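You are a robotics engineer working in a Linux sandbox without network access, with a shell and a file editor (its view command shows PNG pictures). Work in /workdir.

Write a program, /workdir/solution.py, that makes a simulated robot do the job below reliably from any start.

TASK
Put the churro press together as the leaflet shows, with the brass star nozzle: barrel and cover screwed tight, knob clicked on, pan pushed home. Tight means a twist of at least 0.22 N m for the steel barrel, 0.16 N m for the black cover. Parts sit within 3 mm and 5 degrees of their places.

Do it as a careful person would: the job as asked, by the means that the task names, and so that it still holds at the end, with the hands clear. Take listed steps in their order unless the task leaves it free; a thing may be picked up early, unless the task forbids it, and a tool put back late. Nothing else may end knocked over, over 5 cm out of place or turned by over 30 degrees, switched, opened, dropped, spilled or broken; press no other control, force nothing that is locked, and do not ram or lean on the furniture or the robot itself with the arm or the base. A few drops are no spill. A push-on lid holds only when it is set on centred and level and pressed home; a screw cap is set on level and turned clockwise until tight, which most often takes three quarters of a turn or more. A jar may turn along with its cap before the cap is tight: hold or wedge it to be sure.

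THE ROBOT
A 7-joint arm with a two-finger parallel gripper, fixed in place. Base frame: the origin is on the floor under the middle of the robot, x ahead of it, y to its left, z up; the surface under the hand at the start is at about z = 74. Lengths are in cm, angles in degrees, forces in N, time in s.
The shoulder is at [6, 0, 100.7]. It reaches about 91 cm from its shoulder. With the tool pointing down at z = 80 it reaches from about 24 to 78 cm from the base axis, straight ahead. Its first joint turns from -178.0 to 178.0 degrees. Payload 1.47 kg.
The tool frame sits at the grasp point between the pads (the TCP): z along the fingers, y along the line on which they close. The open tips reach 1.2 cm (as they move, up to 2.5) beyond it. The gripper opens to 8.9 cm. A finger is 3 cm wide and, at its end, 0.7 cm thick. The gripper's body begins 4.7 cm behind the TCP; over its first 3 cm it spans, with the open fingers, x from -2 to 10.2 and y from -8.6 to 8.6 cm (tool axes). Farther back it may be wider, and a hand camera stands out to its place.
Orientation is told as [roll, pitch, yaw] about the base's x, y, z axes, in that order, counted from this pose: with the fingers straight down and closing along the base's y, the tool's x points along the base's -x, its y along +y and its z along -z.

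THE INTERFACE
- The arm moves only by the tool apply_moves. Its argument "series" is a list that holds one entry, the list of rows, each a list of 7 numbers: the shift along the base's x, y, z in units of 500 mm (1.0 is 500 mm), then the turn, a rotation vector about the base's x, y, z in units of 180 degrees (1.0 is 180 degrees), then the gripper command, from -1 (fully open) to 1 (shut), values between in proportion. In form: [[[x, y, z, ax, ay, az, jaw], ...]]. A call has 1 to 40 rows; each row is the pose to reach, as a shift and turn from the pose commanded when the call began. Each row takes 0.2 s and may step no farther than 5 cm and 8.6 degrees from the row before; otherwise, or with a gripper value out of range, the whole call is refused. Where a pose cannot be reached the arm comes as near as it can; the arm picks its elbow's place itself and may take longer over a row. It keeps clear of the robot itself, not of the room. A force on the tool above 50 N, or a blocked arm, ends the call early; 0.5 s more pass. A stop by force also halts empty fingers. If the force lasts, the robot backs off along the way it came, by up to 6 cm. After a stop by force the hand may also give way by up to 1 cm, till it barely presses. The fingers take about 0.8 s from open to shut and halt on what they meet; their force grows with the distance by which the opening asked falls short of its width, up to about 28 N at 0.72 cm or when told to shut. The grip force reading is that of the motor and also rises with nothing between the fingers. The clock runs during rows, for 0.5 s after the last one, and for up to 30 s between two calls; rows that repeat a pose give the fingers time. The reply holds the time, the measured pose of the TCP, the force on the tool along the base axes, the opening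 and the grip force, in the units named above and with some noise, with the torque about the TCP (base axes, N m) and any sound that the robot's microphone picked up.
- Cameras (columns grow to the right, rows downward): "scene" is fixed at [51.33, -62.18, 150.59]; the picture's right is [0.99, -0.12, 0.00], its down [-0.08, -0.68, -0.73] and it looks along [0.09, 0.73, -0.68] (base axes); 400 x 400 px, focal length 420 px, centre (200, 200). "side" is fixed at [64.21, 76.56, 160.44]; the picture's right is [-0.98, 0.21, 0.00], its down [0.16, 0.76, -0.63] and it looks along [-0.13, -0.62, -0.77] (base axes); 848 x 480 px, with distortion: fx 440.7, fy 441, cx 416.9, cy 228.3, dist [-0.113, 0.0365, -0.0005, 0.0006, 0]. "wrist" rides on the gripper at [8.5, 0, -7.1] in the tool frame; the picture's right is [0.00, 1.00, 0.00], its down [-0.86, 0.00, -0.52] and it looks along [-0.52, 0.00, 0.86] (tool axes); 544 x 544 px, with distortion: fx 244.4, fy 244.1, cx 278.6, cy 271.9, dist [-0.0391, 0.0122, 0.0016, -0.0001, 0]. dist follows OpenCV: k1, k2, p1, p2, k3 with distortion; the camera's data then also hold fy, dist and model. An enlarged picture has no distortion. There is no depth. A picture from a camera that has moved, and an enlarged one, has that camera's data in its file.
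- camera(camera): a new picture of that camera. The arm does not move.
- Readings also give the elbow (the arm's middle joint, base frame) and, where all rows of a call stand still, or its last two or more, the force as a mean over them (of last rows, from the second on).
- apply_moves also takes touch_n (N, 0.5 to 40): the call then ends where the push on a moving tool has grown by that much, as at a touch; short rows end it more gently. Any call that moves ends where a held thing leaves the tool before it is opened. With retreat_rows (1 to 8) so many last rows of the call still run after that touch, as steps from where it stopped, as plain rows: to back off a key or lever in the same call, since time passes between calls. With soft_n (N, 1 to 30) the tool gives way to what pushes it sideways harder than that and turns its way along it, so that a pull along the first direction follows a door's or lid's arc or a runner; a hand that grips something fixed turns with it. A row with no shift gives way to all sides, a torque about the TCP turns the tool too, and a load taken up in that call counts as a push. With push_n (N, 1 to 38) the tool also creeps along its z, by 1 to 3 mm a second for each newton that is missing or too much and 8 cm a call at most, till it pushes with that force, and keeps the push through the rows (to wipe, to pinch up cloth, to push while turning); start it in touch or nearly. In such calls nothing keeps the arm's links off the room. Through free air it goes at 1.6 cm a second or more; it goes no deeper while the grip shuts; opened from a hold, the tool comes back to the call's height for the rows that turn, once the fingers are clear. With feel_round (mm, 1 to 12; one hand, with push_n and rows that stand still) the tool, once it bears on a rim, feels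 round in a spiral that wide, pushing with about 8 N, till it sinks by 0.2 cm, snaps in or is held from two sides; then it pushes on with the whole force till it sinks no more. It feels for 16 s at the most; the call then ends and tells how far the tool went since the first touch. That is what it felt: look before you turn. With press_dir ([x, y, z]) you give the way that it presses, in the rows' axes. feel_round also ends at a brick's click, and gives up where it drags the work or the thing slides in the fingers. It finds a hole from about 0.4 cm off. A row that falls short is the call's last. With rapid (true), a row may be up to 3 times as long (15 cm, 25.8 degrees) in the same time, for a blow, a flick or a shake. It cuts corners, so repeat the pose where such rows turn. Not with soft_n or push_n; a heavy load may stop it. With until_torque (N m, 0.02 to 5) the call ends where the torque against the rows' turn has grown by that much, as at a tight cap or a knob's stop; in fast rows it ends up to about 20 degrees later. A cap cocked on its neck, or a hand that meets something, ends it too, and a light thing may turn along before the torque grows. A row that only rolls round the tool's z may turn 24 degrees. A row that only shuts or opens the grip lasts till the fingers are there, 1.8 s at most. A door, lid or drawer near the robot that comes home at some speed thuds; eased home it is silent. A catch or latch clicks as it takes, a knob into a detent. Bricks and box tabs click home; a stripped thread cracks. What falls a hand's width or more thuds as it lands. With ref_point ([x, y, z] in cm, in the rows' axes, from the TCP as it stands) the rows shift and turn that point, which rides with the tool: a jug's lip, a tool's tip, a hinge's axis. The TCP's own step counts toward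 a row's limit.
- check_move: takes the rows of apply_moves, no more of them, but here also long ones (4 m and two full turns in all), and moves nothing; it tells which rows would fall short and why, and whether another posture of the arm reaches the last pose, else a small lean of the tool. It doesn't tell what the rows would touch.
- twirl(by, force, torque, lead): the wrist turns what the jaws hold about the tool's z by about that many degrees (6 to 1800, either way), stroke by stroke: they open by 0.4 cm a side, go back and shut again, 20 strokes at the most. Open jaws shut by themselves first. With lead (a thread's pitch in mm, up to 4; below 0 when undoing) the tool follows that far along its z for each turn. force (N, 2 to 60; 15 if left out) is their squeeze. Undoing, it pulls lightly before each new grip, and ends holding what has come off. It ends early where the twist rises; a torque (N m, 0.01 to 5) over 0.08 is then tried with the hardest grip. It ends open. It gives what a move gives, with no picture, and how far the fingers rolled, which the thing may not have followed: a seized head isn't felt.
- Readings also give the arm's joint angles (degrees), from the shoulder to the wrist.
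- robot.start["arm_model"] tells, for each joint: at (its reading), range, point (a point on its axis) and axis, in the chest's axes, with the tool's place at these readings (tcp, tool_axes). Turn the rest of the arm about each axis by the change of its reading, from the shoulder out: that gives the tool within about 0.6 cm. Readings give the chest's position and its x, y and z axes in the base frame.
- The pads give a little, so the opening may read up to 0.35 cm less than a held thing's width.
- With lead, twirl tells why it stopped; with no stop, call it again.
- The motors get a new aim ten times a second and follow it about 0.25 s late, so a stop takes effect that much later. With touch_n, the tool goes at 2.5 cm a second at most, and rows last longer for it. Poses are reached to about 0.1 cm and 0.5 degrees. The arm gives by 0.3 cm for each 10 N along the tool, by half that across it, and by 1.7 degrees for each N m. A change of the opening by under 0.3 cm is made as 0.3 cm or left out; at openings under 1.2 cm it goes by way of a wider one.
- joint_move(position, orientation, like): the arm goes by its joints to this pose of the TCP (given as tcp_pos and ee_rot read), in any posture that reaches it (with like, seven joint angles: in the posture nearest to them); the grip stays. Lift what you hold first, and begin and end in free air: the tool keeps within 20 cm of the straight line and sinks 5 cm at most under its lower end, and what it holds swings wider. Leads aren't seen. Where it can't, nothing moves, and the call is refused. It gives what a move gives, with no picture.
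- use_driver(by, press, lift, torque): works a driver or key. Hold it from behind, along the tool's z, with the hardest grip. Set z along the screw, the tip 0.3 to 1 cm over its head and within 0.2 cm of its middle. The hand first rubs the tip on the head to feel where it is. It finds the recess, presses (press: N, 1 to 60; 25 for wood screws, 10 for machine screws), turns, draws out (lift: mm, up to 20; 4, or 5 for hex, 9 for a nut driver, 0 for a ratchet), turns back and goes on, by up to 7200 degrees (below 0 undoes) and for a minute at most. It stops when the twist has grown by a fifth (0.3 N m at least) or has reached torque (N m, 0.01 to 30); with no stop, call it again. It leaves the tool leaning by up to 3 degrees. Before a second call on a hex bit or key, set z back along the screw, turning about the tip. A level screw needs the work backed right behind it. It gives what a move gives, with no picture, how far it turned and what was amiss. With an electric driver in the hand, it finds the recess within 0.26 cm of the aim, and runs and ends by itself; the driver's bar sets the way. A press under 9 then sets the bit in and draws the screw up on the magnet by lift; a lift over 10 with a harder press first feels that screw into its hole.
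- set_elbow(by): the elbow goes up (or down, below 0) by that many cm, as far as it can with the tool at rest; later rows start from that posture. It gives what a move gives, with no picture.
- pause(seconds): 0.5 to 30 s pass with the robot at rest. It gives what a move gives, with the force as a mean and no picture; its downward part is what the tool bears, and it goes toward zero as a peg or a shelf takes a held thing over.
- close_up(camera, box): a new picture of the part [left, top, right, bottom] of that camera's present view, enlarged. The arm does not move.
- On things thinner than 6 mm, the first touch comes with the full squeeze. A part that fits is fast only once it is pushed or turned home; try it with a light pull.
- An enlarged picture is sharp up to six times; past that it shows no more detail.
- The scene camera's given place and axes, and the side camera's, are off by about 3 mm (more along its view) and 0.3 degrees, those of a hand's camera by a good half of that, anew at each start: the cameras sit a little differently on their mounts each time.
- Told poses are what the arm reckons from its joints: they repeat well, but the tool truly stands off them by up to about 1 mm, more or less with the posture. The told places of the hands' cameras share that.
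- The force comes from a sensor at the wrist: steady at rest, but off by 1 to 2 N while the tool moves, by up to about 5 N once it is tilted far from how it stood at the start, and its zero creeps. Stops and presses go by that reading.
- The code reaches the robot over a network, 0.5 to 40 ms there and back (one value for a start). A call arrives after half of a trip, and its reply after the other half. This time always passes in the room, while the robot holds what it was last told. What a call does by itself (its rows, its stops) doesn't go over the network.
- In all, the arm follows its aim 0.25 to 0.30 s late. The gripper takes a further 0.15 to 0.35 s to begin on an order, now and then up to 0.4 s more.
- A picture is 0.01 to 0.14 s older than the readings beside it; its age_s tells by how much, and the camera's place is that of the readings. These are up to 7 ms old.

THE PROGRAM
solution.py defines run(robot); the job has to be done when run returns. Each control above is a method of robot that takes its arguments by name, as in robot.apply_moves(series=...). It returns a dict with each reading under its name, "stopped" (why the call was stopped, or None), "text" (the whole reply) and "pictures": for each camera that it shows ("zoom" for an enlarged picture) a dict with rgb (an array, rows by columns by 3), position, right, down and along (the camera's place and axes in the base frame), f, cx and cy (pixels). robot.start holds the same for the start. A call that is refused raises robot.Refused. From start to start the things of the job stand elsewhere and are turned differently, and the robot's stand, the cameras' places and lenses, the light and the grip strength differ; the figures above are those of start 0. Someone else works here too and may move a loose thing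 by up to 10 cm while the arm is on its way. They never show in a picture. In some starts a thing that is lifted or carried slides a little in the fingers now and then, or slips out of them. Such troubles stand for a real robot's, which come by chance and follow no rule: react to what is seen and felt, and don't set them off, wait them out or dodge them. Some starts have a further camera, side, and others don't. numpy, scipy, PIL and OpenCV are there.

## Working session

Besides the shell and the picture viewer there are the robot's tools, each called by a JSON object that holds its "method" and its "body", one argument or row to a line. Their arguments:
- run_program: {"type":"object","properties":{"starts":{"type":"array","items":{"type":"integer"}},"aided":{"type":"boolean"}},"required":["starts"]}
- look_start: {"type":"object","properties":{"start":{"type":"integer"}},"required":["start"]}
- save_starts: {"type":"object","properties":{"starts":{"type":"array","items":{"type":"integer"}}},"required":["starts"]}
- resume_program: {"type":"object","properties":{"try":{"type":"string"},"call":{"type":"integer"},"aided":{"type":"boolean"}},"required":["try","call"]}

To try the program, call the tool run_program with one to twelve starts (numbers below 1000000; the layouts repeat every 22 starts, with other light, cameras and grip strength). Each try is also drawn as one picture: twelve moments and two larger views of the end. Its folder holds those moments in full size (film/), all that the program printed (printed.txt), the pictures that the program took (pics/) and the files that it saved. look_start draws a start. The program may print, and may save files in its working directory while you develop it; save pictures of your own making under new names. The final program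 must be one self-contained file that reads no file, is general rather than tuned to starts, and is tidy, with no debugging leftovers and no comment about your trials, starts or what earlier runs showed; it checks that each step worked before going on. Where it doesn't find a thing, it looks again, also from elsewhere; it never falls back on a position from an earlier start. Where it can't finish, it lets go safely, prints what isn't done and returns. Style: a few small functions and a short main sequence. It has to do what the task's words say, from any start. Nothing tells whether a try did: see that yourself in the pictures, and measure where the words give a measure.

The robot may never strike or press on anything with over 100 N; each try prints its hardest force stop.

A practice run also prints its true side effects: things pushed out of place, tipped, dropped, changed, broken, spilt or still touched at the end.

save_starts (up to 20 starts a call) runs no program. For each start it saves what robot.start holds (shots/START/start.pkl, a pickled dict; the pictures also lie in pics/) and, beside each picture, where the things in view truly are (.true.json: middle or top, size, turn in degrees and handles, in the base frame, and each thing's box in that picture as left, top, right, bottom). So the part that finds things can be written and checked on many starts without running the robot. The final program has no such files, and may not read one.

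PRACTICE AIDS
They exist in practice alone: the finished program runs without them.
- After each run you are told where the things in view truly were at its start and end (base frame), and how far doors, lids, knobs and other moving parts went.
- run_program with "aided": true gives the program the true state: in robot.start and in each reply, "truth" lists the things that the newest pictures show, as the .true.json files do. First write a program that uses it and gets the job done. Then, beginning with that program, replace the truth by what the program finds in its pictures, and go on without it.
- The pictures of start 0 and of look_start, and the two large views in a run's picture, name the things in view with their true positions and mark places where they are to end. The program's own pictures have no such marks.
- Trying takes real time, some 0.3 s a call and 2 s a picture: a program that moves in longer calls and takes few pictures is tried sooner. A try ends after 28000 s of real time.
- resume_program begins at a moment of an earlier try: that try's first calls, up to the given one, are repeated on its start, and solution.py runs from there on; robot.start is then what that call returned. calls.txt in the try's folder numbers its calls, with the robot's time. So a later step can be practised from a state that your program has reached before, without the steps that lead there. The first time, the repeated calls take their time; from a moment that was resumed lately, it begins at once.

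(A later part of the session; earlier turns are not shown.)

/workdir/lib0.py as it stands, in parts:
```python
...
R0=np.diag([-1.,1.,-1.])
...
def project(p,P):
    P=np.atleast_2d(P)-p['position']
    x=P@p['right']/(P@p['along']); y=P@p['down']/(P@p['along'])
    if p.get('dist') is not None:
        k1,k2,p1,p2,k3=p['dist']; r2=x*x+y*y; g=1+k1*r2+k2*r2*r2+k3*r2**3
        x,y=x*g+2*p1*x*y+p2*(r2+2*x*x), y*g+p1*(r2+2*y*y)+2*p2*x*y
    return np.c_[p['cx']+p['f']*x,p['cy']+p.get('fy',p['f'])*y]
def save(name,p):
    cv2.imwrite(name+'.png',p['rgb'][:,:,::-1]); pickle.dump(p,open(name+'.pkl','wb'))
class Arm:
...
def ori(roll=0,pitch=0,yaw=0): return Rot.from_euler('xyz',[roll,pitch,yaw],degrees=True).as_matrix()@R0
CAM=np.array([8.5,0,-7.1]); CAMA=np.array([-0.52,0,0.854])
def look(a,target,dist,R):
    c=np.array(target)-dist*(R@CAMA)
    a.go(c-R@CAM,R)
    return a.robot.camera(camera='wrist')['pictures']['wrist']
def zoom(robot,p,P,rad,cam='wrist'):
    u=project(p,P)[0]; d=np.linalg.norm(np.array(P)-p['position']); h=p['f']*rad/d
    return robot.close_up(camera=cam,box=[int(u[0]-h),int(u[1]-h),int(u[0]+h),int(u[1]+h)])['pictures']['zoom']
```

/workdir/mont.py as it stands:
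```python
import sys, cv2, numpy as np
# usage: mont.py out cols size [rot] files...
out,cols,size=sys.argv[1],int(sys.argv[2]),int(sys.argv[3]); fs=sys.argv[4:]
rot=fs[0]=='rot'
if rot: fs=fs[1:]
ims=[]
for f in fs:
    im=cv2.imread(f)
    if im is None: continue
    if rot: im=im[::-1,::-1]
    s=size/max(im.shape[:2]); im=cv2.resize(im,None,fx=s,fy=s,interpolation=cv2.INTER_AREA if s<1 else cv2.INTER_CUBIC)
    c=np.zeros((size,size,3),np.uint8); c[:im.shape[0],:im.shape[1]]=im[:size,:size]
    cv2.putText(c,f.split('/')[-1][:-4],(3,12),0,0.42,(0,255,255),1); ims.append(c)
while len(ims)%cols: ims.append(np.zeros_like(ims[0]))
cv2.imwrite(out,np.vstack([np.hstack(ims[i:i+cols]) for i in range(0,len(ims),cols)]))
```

View /workdir/v/leaf.png

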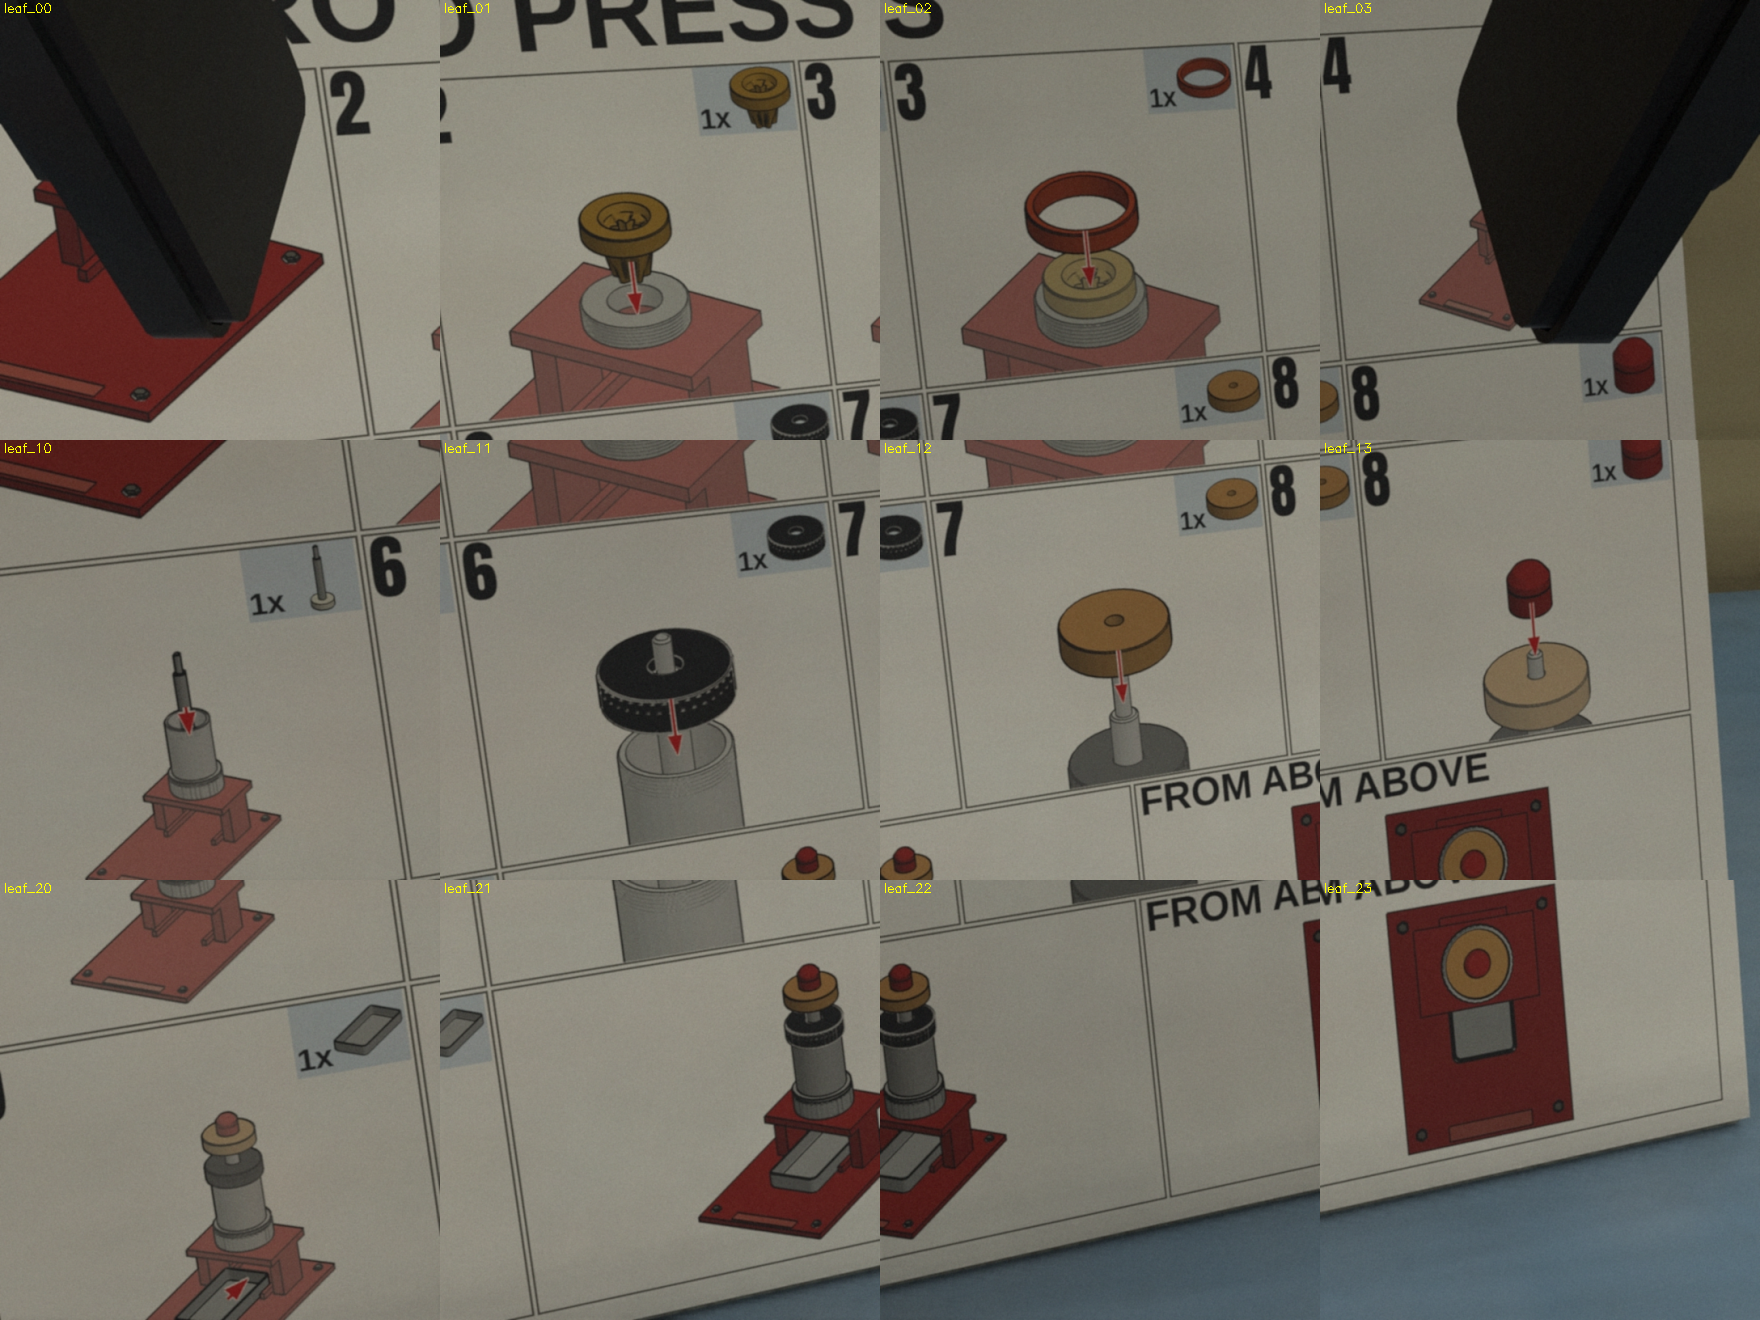

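View /workdir/v/parts.png

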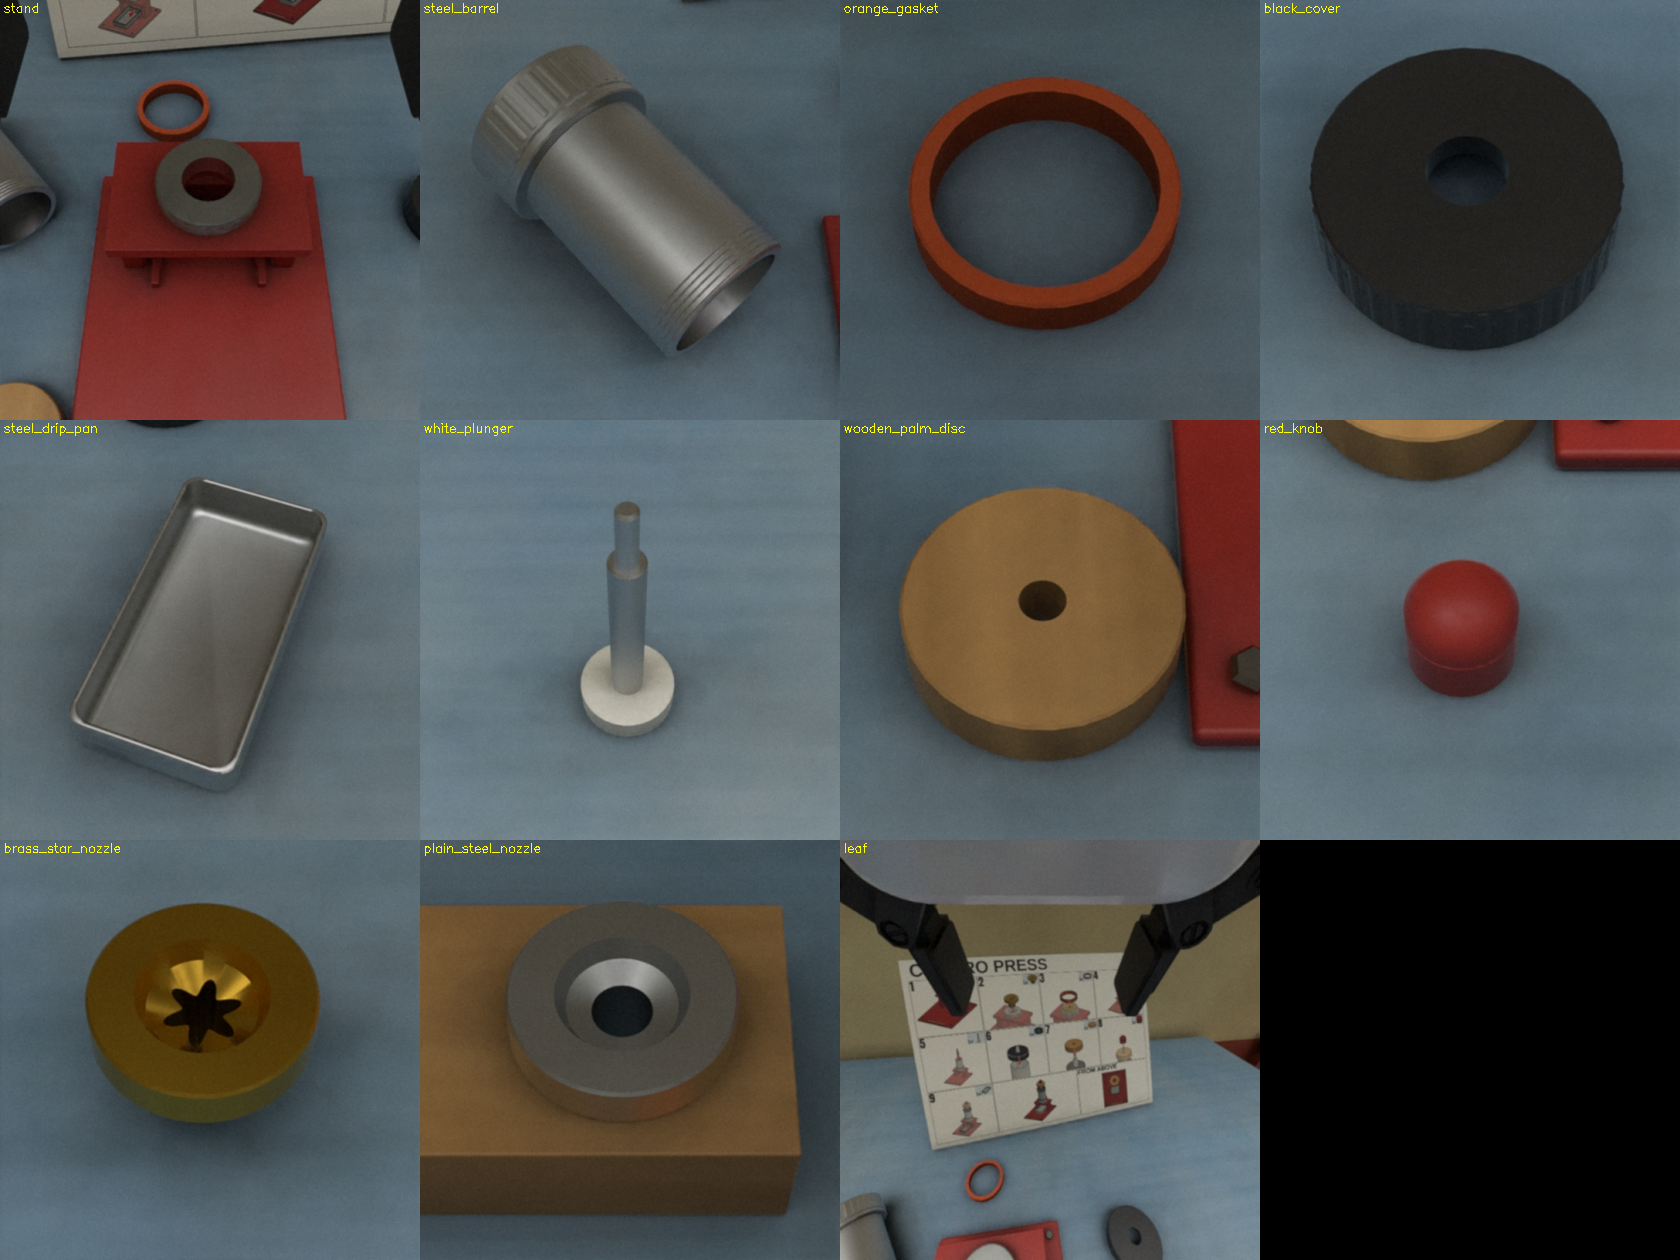

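```bash
cd /workdir; cat > ortho.py <<'EOF'
from lib0 import *
import json
def ortho(p,z,x0=30,x1=110,y0=-50,y1=70,s=4):
    X,Y=np.meshgrid(np.arange(x1,x0,-1/s),np.arange(y1,y0,-1/s),indexing='ij')
    P=np.c_[X.ravel(),Y.ravel(),np.full(X.size,z)]
    uv=project(p,P).astype(np.float32).reshape(X.shape+(2,))
    return cv2.remap(p['rgb'],uv[...,0]-.5,uv[...,1]-.5,cv2.INTER_LINEAR)
if __name__=='__main__':
    ims=[]
    for i in range(22):
        s=pickle.load(open(f'shots/{i}/start.pkl','rb'))
        im=ortho(s['pictures']['scene'],74,s=3)[:,:,::-1].copy()
        for x in range(40,110,10): cv2.line(im,(0,(110-x)*3),(8,(110-x)*3),(0,255,255)); cv2.putText(im,str(x),(10,(110-x)*3+3),0,.3,(0,255,255))
        for y in range(-40,70,20): cv2.putText(im,str(y),((70-y)*3-5,235),0,.3,(0,255,255))
        cv2.circle(im,(210,(110-6)*3),72*3,(0,255,0),1)
        cv2.putText(im,str(i),(330,20),0,0.6,(0,255,255),2)
        ims.append(im)
    ims+=[np.zeros_like(ims[0])]*3
    cv2.imwrite('v/ortho.png',np.vstack([np.hstack(ims[r*5:r*5+5]) for r in range(5)]))
EOF
python3 ortho.py
```

```text
(no output)
```

View /workdir/v/ortho.png

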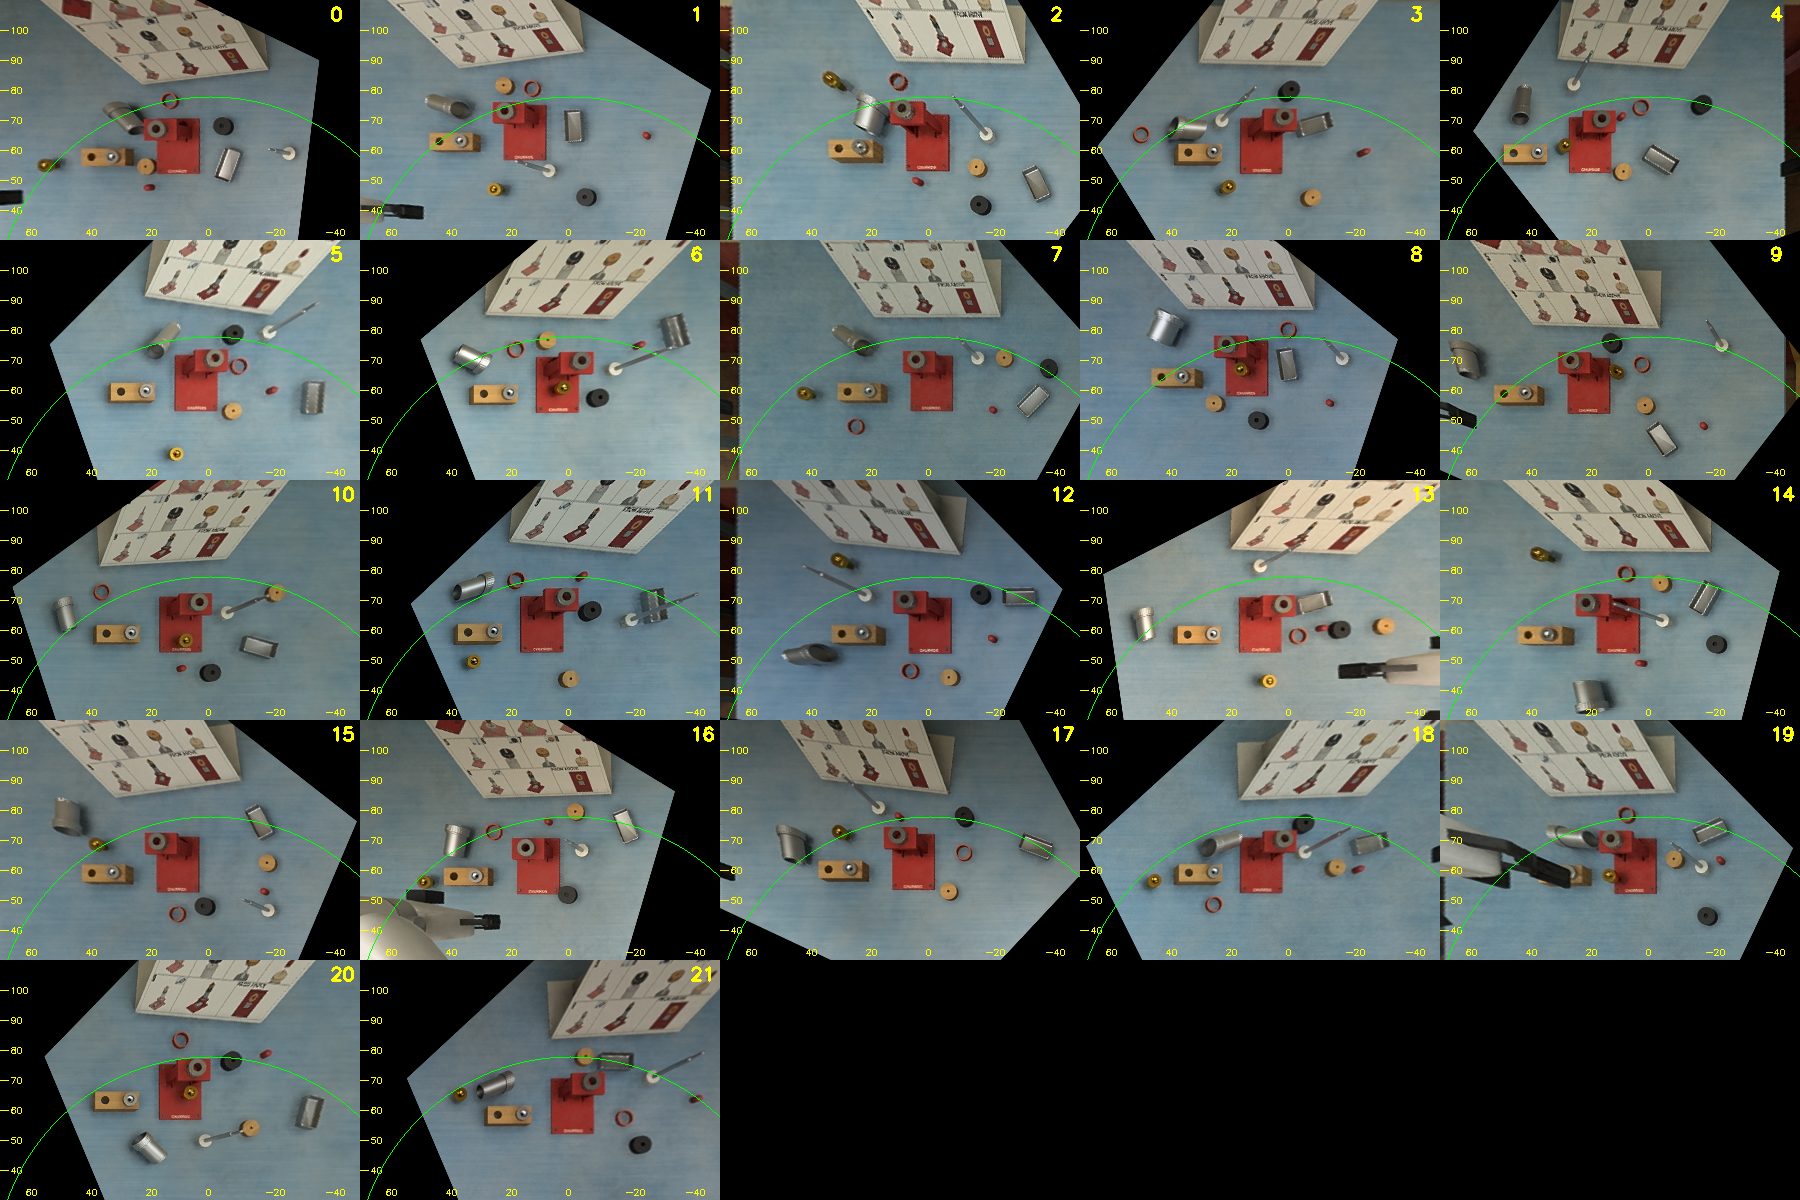

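```bash
cd /workdir; cat > kin.py <<'EOF'
class Kinematics:
    def __init__(self, start):
        model = start["arm_model"]
        chest = np.array(start["chest position"])
        self.zero = np.radians(model["at"])
        self.limits = np.radians(model["range"])
        self.points = np.array(model["point"]) + chest
        self.axes = np.array(model["axis"]); self.axes/=np.linalg.norm(self.axes,axis=1)[:,None]
        self.tcp = np.array(model["tcp"]) + chest
        self.tool = Rot.from_matrix(np.array(model["tool_axes"]).T).as_matrix()
    def forward(self, q):
        turns = Rot.from_rotvec(self.axes * (q - self.zero)[:, None]).as_matrix()
        R, t = np.eye(3), np.zeros(3)
        points, axes = [], []
        for turn, point, axis in zip(turns, self.points, self.axes):
            points.append(R @ point + t); axes.append(R @ axis)
            t = t + R @ (point - turn @ point); R = R @ turn
        return R @ self.tcp + t, R @ self.tool, np.array(points), np.array(axes)
    def inverse(self, p, R, q=None):
        if q is None:
            az = np.arctan2(p[1], p[0]-6)
            yaw = np.arctan2(-R[0,1], R[1,1])
            q = np.array([az, .5, 0, 1.7, 0, 1.1, (az - yaw) % (2*np.pi) - np.pi])
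        q=np.array(q,float)
        for _ in range(60):
            at, rot, points, axes = self.forward(q)
            err = np.r_[p - at, 20 * Rot.from_matrix(R @ rot.T).as_rotvec()]
            if np.linalg.norm(err) < 0.02: return q
            J = np.vstack([np.cross(axes, at - points).T, 20 * axes.T])
            step = J.T @ np.linalg.solve(J @ J.T + 1.0 * np.eye(6), err)
            q = np.clip(q + step / max(1, np.abs(step).max()/0.3), *self.limits.T)
        return None
EOF
cat lib0.py kin.py > t.py; cat >> t.py <<'EOF'
s=pickle.load(open('shots/0/start.pkl','rb'))
K=Kinematics(s)
print(K.forward(np.radians([-27.7, 44.1, 76.1, 101.0, -45.1, 72.4, -119.9]))[:2])
print(K.forward(np.radians([-84.3, -43.4, 79.2, 148.8, -23.8, -45.9, -122.5]))[:2])
for z in (76.5,80,85,90,95,100,105,110):
    out=[]
    for tilt in (0,10,20,30,45,60):
        R=Rot.from_euler('y',-tilt,degrees=True).as_matrix()@ori(0,0,180)
        x=60
        while K.inverse(np.array([x,0,z]),R) is not None: x+=.25
        out.append(x-.25)
    print(z,out)
print(np.degrees(K.inverse(np.array([75,0,76.5]),ori(0,0,180))))
EOF
python3 t.py
cat lib0.py kin.py > solution.py; cat >> solution.py <<'EOF'
def jm(a,K,p,R):
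    q=K.inverse(np.array(p,float),R)
    if q is None: print('no ik',p); return False
    e=Rot.from_matrix(R@R0.T).as_euler('xyz',degrees=True)
    try: r=a.robot.joint_move(position=[float(v) for v in p],orientation=[float(v) for v in e],like=[float(v) for v in np.degrees(q)])
    except a.robot.Refused as ex: print('refused',ex); return False
    a.p=np.array(p,float); a.R=R; a.r=r
    print(np.round(p,2),e.round(1),np.degrees(q).round(0),'->',r['tcp_pos'],r['ee_rot'],r['joint angles'],r['time'])
    return True
def tool(yaw,pitch=0): return Rot.from_euler('z',yaw,degrees=True).as_matrix()@ori(0,pitch,0)
def run(robot):
    a=Arm(robot); K=Kinematics(robot.start)
    T={t['name']:np.array(t['centre']) for t in robot.start['truth']}
    def view(name,P,dist,R,rad,extra=()):
        c=np.array(P)-dist*(R@CAMA)
        if not jm(a,K,c-R@CAM,R): return
        robot.pause(seconds=0.5)
        p=robot.camera(camera='wrist')['pictures']['wrist']; p['r']={k:v for k,v in a.r.items() if k!='pictures'}
        save(name+'_full',p); z=zoom(robot,p,P,rad); z['r']=p['r']; save(name,z)
        for n,Q,rr in extra: save(name+n,zoom(robot,p,Q,rr))
    B=np.array([66,10,81.])
    for i,(yaw,pitch,d) in enumerate([(-5,0,22),(-45,0,22),(-90,0,22),(-135,0,22),(-180,0,22),(-225,0,22),(-270,0,22),(-315,0,22),(-270,0,30),(-180,0,30),(-90,0,30),(-10,0,30)]):
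        view(f'boss{i:02}',B,d,tool(yaw,pitch),4.5)
    view('front',[66,10,78],28,tool(-3,-38),7,[('_b',B,4)])
    jm(a,K,[55,10,100],tool(-45))
    view('left',[64,10,78],28,tool(-90,-25),10,[('_b',B,4)])
    jm(a,K,[55,10,100],tool(-45))
    view('noz',T['brass star nozzle'],24,tool(-20,-32),4)
    jm(a,K,[50,30,100],tool(-45))
    view('bar',T['steel barrel'],24,tool(-49,0),6)
    view('bar2',T['steel barrel'],24,tool(-139,-25),6)
    jm(a,K,[55,10,105],tool(-45))
    view('plu',T['white plunger'],32,tool(-50,-30),8,[('_t',T['white plunger']+[0,0,5],2.5),('_b',T['white plunger']-[0,0,5],3)])
    jm(a,K,[50,0,105],tool(-90))
    for i,R in enumerate([tool(-90),tool(-180)]):
        jm(a,K,[55,-5,100],R)
        for cam in ('scene','side'):
            p=robot.camera(camera=cam)['pictures'][cam]
            save(f'grip{i}{cam}',zoom(robot,p,a.p+[0,0,9],16,cam))
    save('leaf4',zoom(robot,robot.camera(camera='scene')['pictures']['scene'],[94,1.9,87],22,'scene'))
    view('leaf4',[96,-13,93],28,tool(-20,-25),7)
EOF
```

```text
(array([52.87895155, 28.23894032, 91.09667535]), array([[-9.99999865e-01, -8.95158612e-05,  5.11509988e-04],
       [-8.88888906e-05,  9.99999245e-01,  1.22561624e-03],
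       [-5.11619314e-04,  1.22557061e-03, -9.99999118e-01]]))
(array([ 59.94809389,   8.08933938, 104.91361945]), array([[-2.62121197e-01, -2.08413208e-03,  9.65032712e-01],
       [-4.34915621e-04,  9.99997822e-01,  2.04151312e-03],
       [-9.65034864e-01,  1.15416061e-04, -2.62121533e-01]]))
76.5 [78.25, 82.5, 86.25, 89.25, 92.5, 93.25]
80 [78.25, 82.5, 86.25, 89.5, 93.0, 94.25]
85 [77.75, 82.25, 86.25, 89.75, 93.5, 95.25]
90 [76.75, 81.25, 85.5, 89.25, 93.5, 95.75]
95 [75.5, 80.25, 84.5, 88.5, 93.25, 96.0]
100 [73.75, 78.5, 83.25, 87.5, 92.5, 95.75]
105 [71.5, 76.5, 81.5, 86.0, 91.5, 95.25]
110 [68.75, 74.0, 79.0, 83.75, 90.0, 94.25]
[-8.44113753e-03  5.89082597e+01 -2.97294841e-03  6.06501297e+01
 -7.19291934e-03  6.04348585e+01 -1.01009663e-03]
```

{"method": "run_program", "body": {
  "starts": [0],
  "aided": true
}}

```text
start 0: the program crashed; ended at 67 s after 89 calls; force stops 0; side effects: none; picture: runs/005_start0/film.png
truly, at the start (base frame, cm): brass star nozzle middle [55.3, 50.2, 75.6], turned 137.0 degrees; orange gasket middle [76.7, 12.5, 74.5], turned 154.0 degrees; white plunger middle [59.1, -27.2, 80.5], turned -50.0 degrees; wooden palm disc middle [55.0, 19.8, 74.7], turned 4.0 degrees; steel drip pan middle [55.4, -7.2, 74.9], turned -111.0 degrees; steel barrel middle [70.1, 24.2, 76.8], turned -139.0 degrees; black cover middle [68.2, -5.4, 74.8], turned -55.0 degrees; red knob middle [48.1, 19.0, 75.1], turned -101.0 degrees; plain steel nozzle middle [58.0, 28.2, 76.0], turned -90.0 degrees; nozzle block middle [58.0, 32.0, 75.3], turned -90.0 degrees
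truly, at the end (base frame, cm): brass star nozzle middle [55.3, 50.2, 75.6], turned 137.0 degrees; orange gasket middle [76.7, 12.5, 74.5], turned 154.0 degrees; white plunger middle [59.1, -27.2, 80.5], turned -50.0 degrees; wooden palm disc middle [55.0, 19.8, 74.7], turned 4.0 degrees; steel drip pan middle [55.4, -7.2, 74.9], turned -111.0 degrees; steel barrel middle [70.1, 24.2, 76.8], turned -139.0 degrees; black cover middle [68.2, -5.4, 74.8], turned -55.0 degrees; red knob middle [48.1, 19.0, 75.1], turned -101.0 degrees; plain steel nozzle middle [58.0, 28.2, 76.0], turned -90.0 degrees; leaflet middle [94.1, 1.9, 87.3], turned -83.0 degrees; nozzle block middle [58.0, 32.0, 75.3], turned -90.0 degrees
   5.   -0.  106.   -0.   69. -123.] -> [54.93, 10.04, 99.98] [0.0, -0.1, -45.0] [12.0, 4.6, -0.4, 106.1, -0.1, 69.3, -123.4] 47.3
[45.46 53.78 84.85] [  0. -32. -20.] [ 71.  44. -12.  79. -29.  56. -81.] -> [45.42, 53.81, 84.9] [-0.1, -32.0, -19.8] [69.8, 43.7, -9.9, 79.3, -30.1, 57.1, -80.7] 49.2
[ 50  30 100] [  0.   0. -45.] [  34.   11.   -0.   98.   -0.   71. -101.] -> [50.02, 30.01, 100.03] [0.2, -0.1, -44.9] [33.9, 10.9, 0.4, 98.0, -0.1, 70.9, -100.7] 51.9
[67.49 27.2  90.2 ] [  0.   0. -49.] [  24.   46.   -0.   61.   -0.   73. -107.] -> [67.56, 27.23, 90.17] [-0.1, 0.1, -48.9] [24.6, 45.9, -1.4, 60.8, 1.1, 73.4, -107.8] 53.4
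no ik [77.09502516 30.2806826  87.25887843]
[ 55  10 105] [  0.   0. -45.] [  12.    4.   -0.   98.   -0.   77. -123.] -> [55.07, 10.07, 105.01] [-0.2, -0.1, -45.3] [14.5, 4.3, -2.9, 98.1, 0.1, 77.7, -123.2] 56.9
[ 48.07 -14.05  93.95] [ -0. -30. -50.] [ -15.  -16.    1.  147.  -37.   29. -115.] -> [48.06, -13.96, 93.9] [0.0, -29.9, -49.7] [-15.2, -16.0, 1.0, 147.0, -36.4, 28.8, -115.4] 58.6
[ 50   0 105] [  0.   0. -90.] [  0.  -8.  -0. 112.  -0.  76. -90.] -> [49.95, -0.04, 104.98] [-0.1, 0.0, -89.9] [-1.8, -7.6, 1.6, 111.6, 0.2, 76.2, -90.3] 62.4
[ 55  -5 100] [  0.   0. -90.] [ -6.   3.  -0. 108.  -0.  69. -96.] -> [54.93, -4.96, 100.01] [-0.1, -0.1, -89.9] [-4.4, 3.2, -1.4, 107.7, 0.0, 69.3, -95.9] 64.2
[ 55  -5 100] [   0.    0. -180.] [ -6.   3.  -0. 108.  -0.  69.  -6.] -> [55.01, -4.93, 100.04] [0.0, -0.1, -179.9] [-2.3, 3.3, -3.5, 107.5, 0.2, 69.4, -6.1] 67.1
Traceback (most recent call last):
  File "solution.py", line 105, in run
    save('leaf4',zoom(robot,robot.camera(camera='scene')['pictures']['scene'],[94,1.9,87],22,'scene'))
                 ~~~~^^^^^^^^^^^^^^^^^^^^^^^^^^^^^^^^^^^^^^^^^^^^^^^^^^^^^^^^^^^^^^^^^^^^^^^^^^^^^^^^
  File "solution.py", line 33, in zoom
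    return robot.close_up(camera=cam,box=[int(u[0]-h),int(u[1]-h),int(u[0]+h),int(u[1]+h)])['pictures']['zoom']
           ~~~~~~~~~~~~~~^^^^^^^^^^^^^^^^^^^^^^^^^^^^^^^^^^^^^^^^^^^^^^^^^^^^^^^^^^^^^^^^^^
Refused: 448 is not a number from 0 to 400
```

```bash
cd /workdir; d=runs/005_start0; python3 mont.py v/a.png 3 544 rot $d/{boss00,boss02,boss04,front,front_b,left,noz,bar,plu}.png; python3 mont.py v/b.png 4 400 $d/grip*.png; grep -c . $d/printed.txt; head -14 $d/printed.txt | cut -c1-200
```

```text
42
[63.07 10.26 92.69] [ 0.  0. -5.] [  10.   23.   -0.   93.   -0.   64. -165.] -> [63.06, 10.21, 92.58] [-0.1, 0.2, -4.8] [9.8, 23.1, 0.5, 93.4, -0.2, 63.8, -164.9] 1.2
[63.92 12.08 92.69] [  0.   0. -45.] [  12.   25.   -0.   90.   -0.   65. -123.] -> [63.94, 12.04, 92.74] [0.0, -0.1, -45.0] [10.6, 25.3, 1.4, 89.9, -0.7, 64.8, -122.8] 4.0
[66.   12.94 92.69] [  0.   0. -90.] [ 12.  30.  -0.  83.  -0.  67. -78.] -> [65.99, 12.97, 92.65] [-0.1, 0.0, -90.1] [12.8, 30.1, -0.8, 82.7, 0.4, 67.4, -77.9] 6.8
[68.08 12.08 92.69] [   0.    0. -135.] [ 11.  34.  -0.  76.  -0.  70. -34.] -> [68.14, 12.11, 92.69] [-0.1, 0.1, -135.2] [10.8, 34.3, 0.3, 75.9, -0.1, 69.8, -33.8] 9.6
[68.94 10.   92.69] [   0.    0. -180.] [ 9. 35. -0. 74. -0. 70.  9.] -> [68.93, 9.99, 92.68] [-0.1, 0.0, -179.9] [9.1, 35.4, -0.1, 74.2, 0.2, 70.4, 8.8] 12.4
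[68.08  7.92 92.69] [  0.   0. 135.] [ 7. 33. -0. 78. -0. 69. 52.] -> [68.08, 7.91, 92.65] [-0.3, 0.0, 135.1] [7.8, 32.6, -0.8, 78.8, 0.7, 68.4, 51.8] 15.1
[66.    7.06 92.69] [ 0.  0. 90.] [ 7. 28. -0. 86. -0. 66. 97.] -> [65.96, 7.04, 92.7] [-0.1, 0.1, 90.0] [6.6, 27.7, 0.2, 86.3, -0.2, 65.9, 96.8] 17.9
[63.92  7.92 92.69] [ 0.  0. 45.] [  8.  24.  -0.  92.  -0.  64. 143.] -> [63.95, 7.91, 92.72] [-0.1, -0.1, 45.0] [8.8, 23.8, -1.3, 92.2, 0.6, 63.9, 142.4] 20.8
[66.    2.9  99.52] [ 0.  0. 90.] [ 3. 26. -0. 78. -0. 76. 93.] -> [65.93, 2.88, 99.51] [0.0, -0.1, 90.1] [2.7, 25.4, 0.1, 78.6, 0.1, 76.0, 92.6] 23.6
[73.1  10.   99.52] [   0.    0. -180.] [ 8. 53.  0. 33. -0. 94.  8.] -> [73.1, 10.03, 99.58] [0.1, 0.0, 179.9] [8.2, 53.4, 1.1, 32.3, -1.0, 94.3, 8.9] 27.2
[66.   17.1  99.52] [  0.   0. -90.] [ 16.  31.  -0.  70.  -0.  79. -74.] -> [65.97, 17.14, 99.51] [0.2, -0.1, -90.1] [15.4, 31.1, 0.9, 69.9, -0.6, 78.9, -73.6] 30.8
[59.01 11.23 99.52] [  0.   0. -10.] [  12.   13.   -0.   96.   -0.   71. -158.] -> [58.95, 11.22, 99.53] [0.0, -0.2, -10.1] [10.9, 12.7, 1.2, 96.5, -0.4, 70.7, -157.7] 34.3
[50.89 10.79 87.52] [ -0. -38.  -3.] [  7.  -3.   0. 146. -91.   6. -81.] -> [50.88, 10.84, 87.48] [0.2, -38.1, -3.0] [14.6, -3.1, -6.9, 145.7, -92.1, 6.8, -79.6] 38.2
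[ 55  10 100] [  0.   0. -45.] [  12.    5.   -0.  106.   -0.   69. -123.] -> [54.99, 10.05, 100.03] [0.0, -0.1, -45.0] [14.7, 4.6, -3.2, 105.9, 0.2, 69.4, -123.5] 41.9
```

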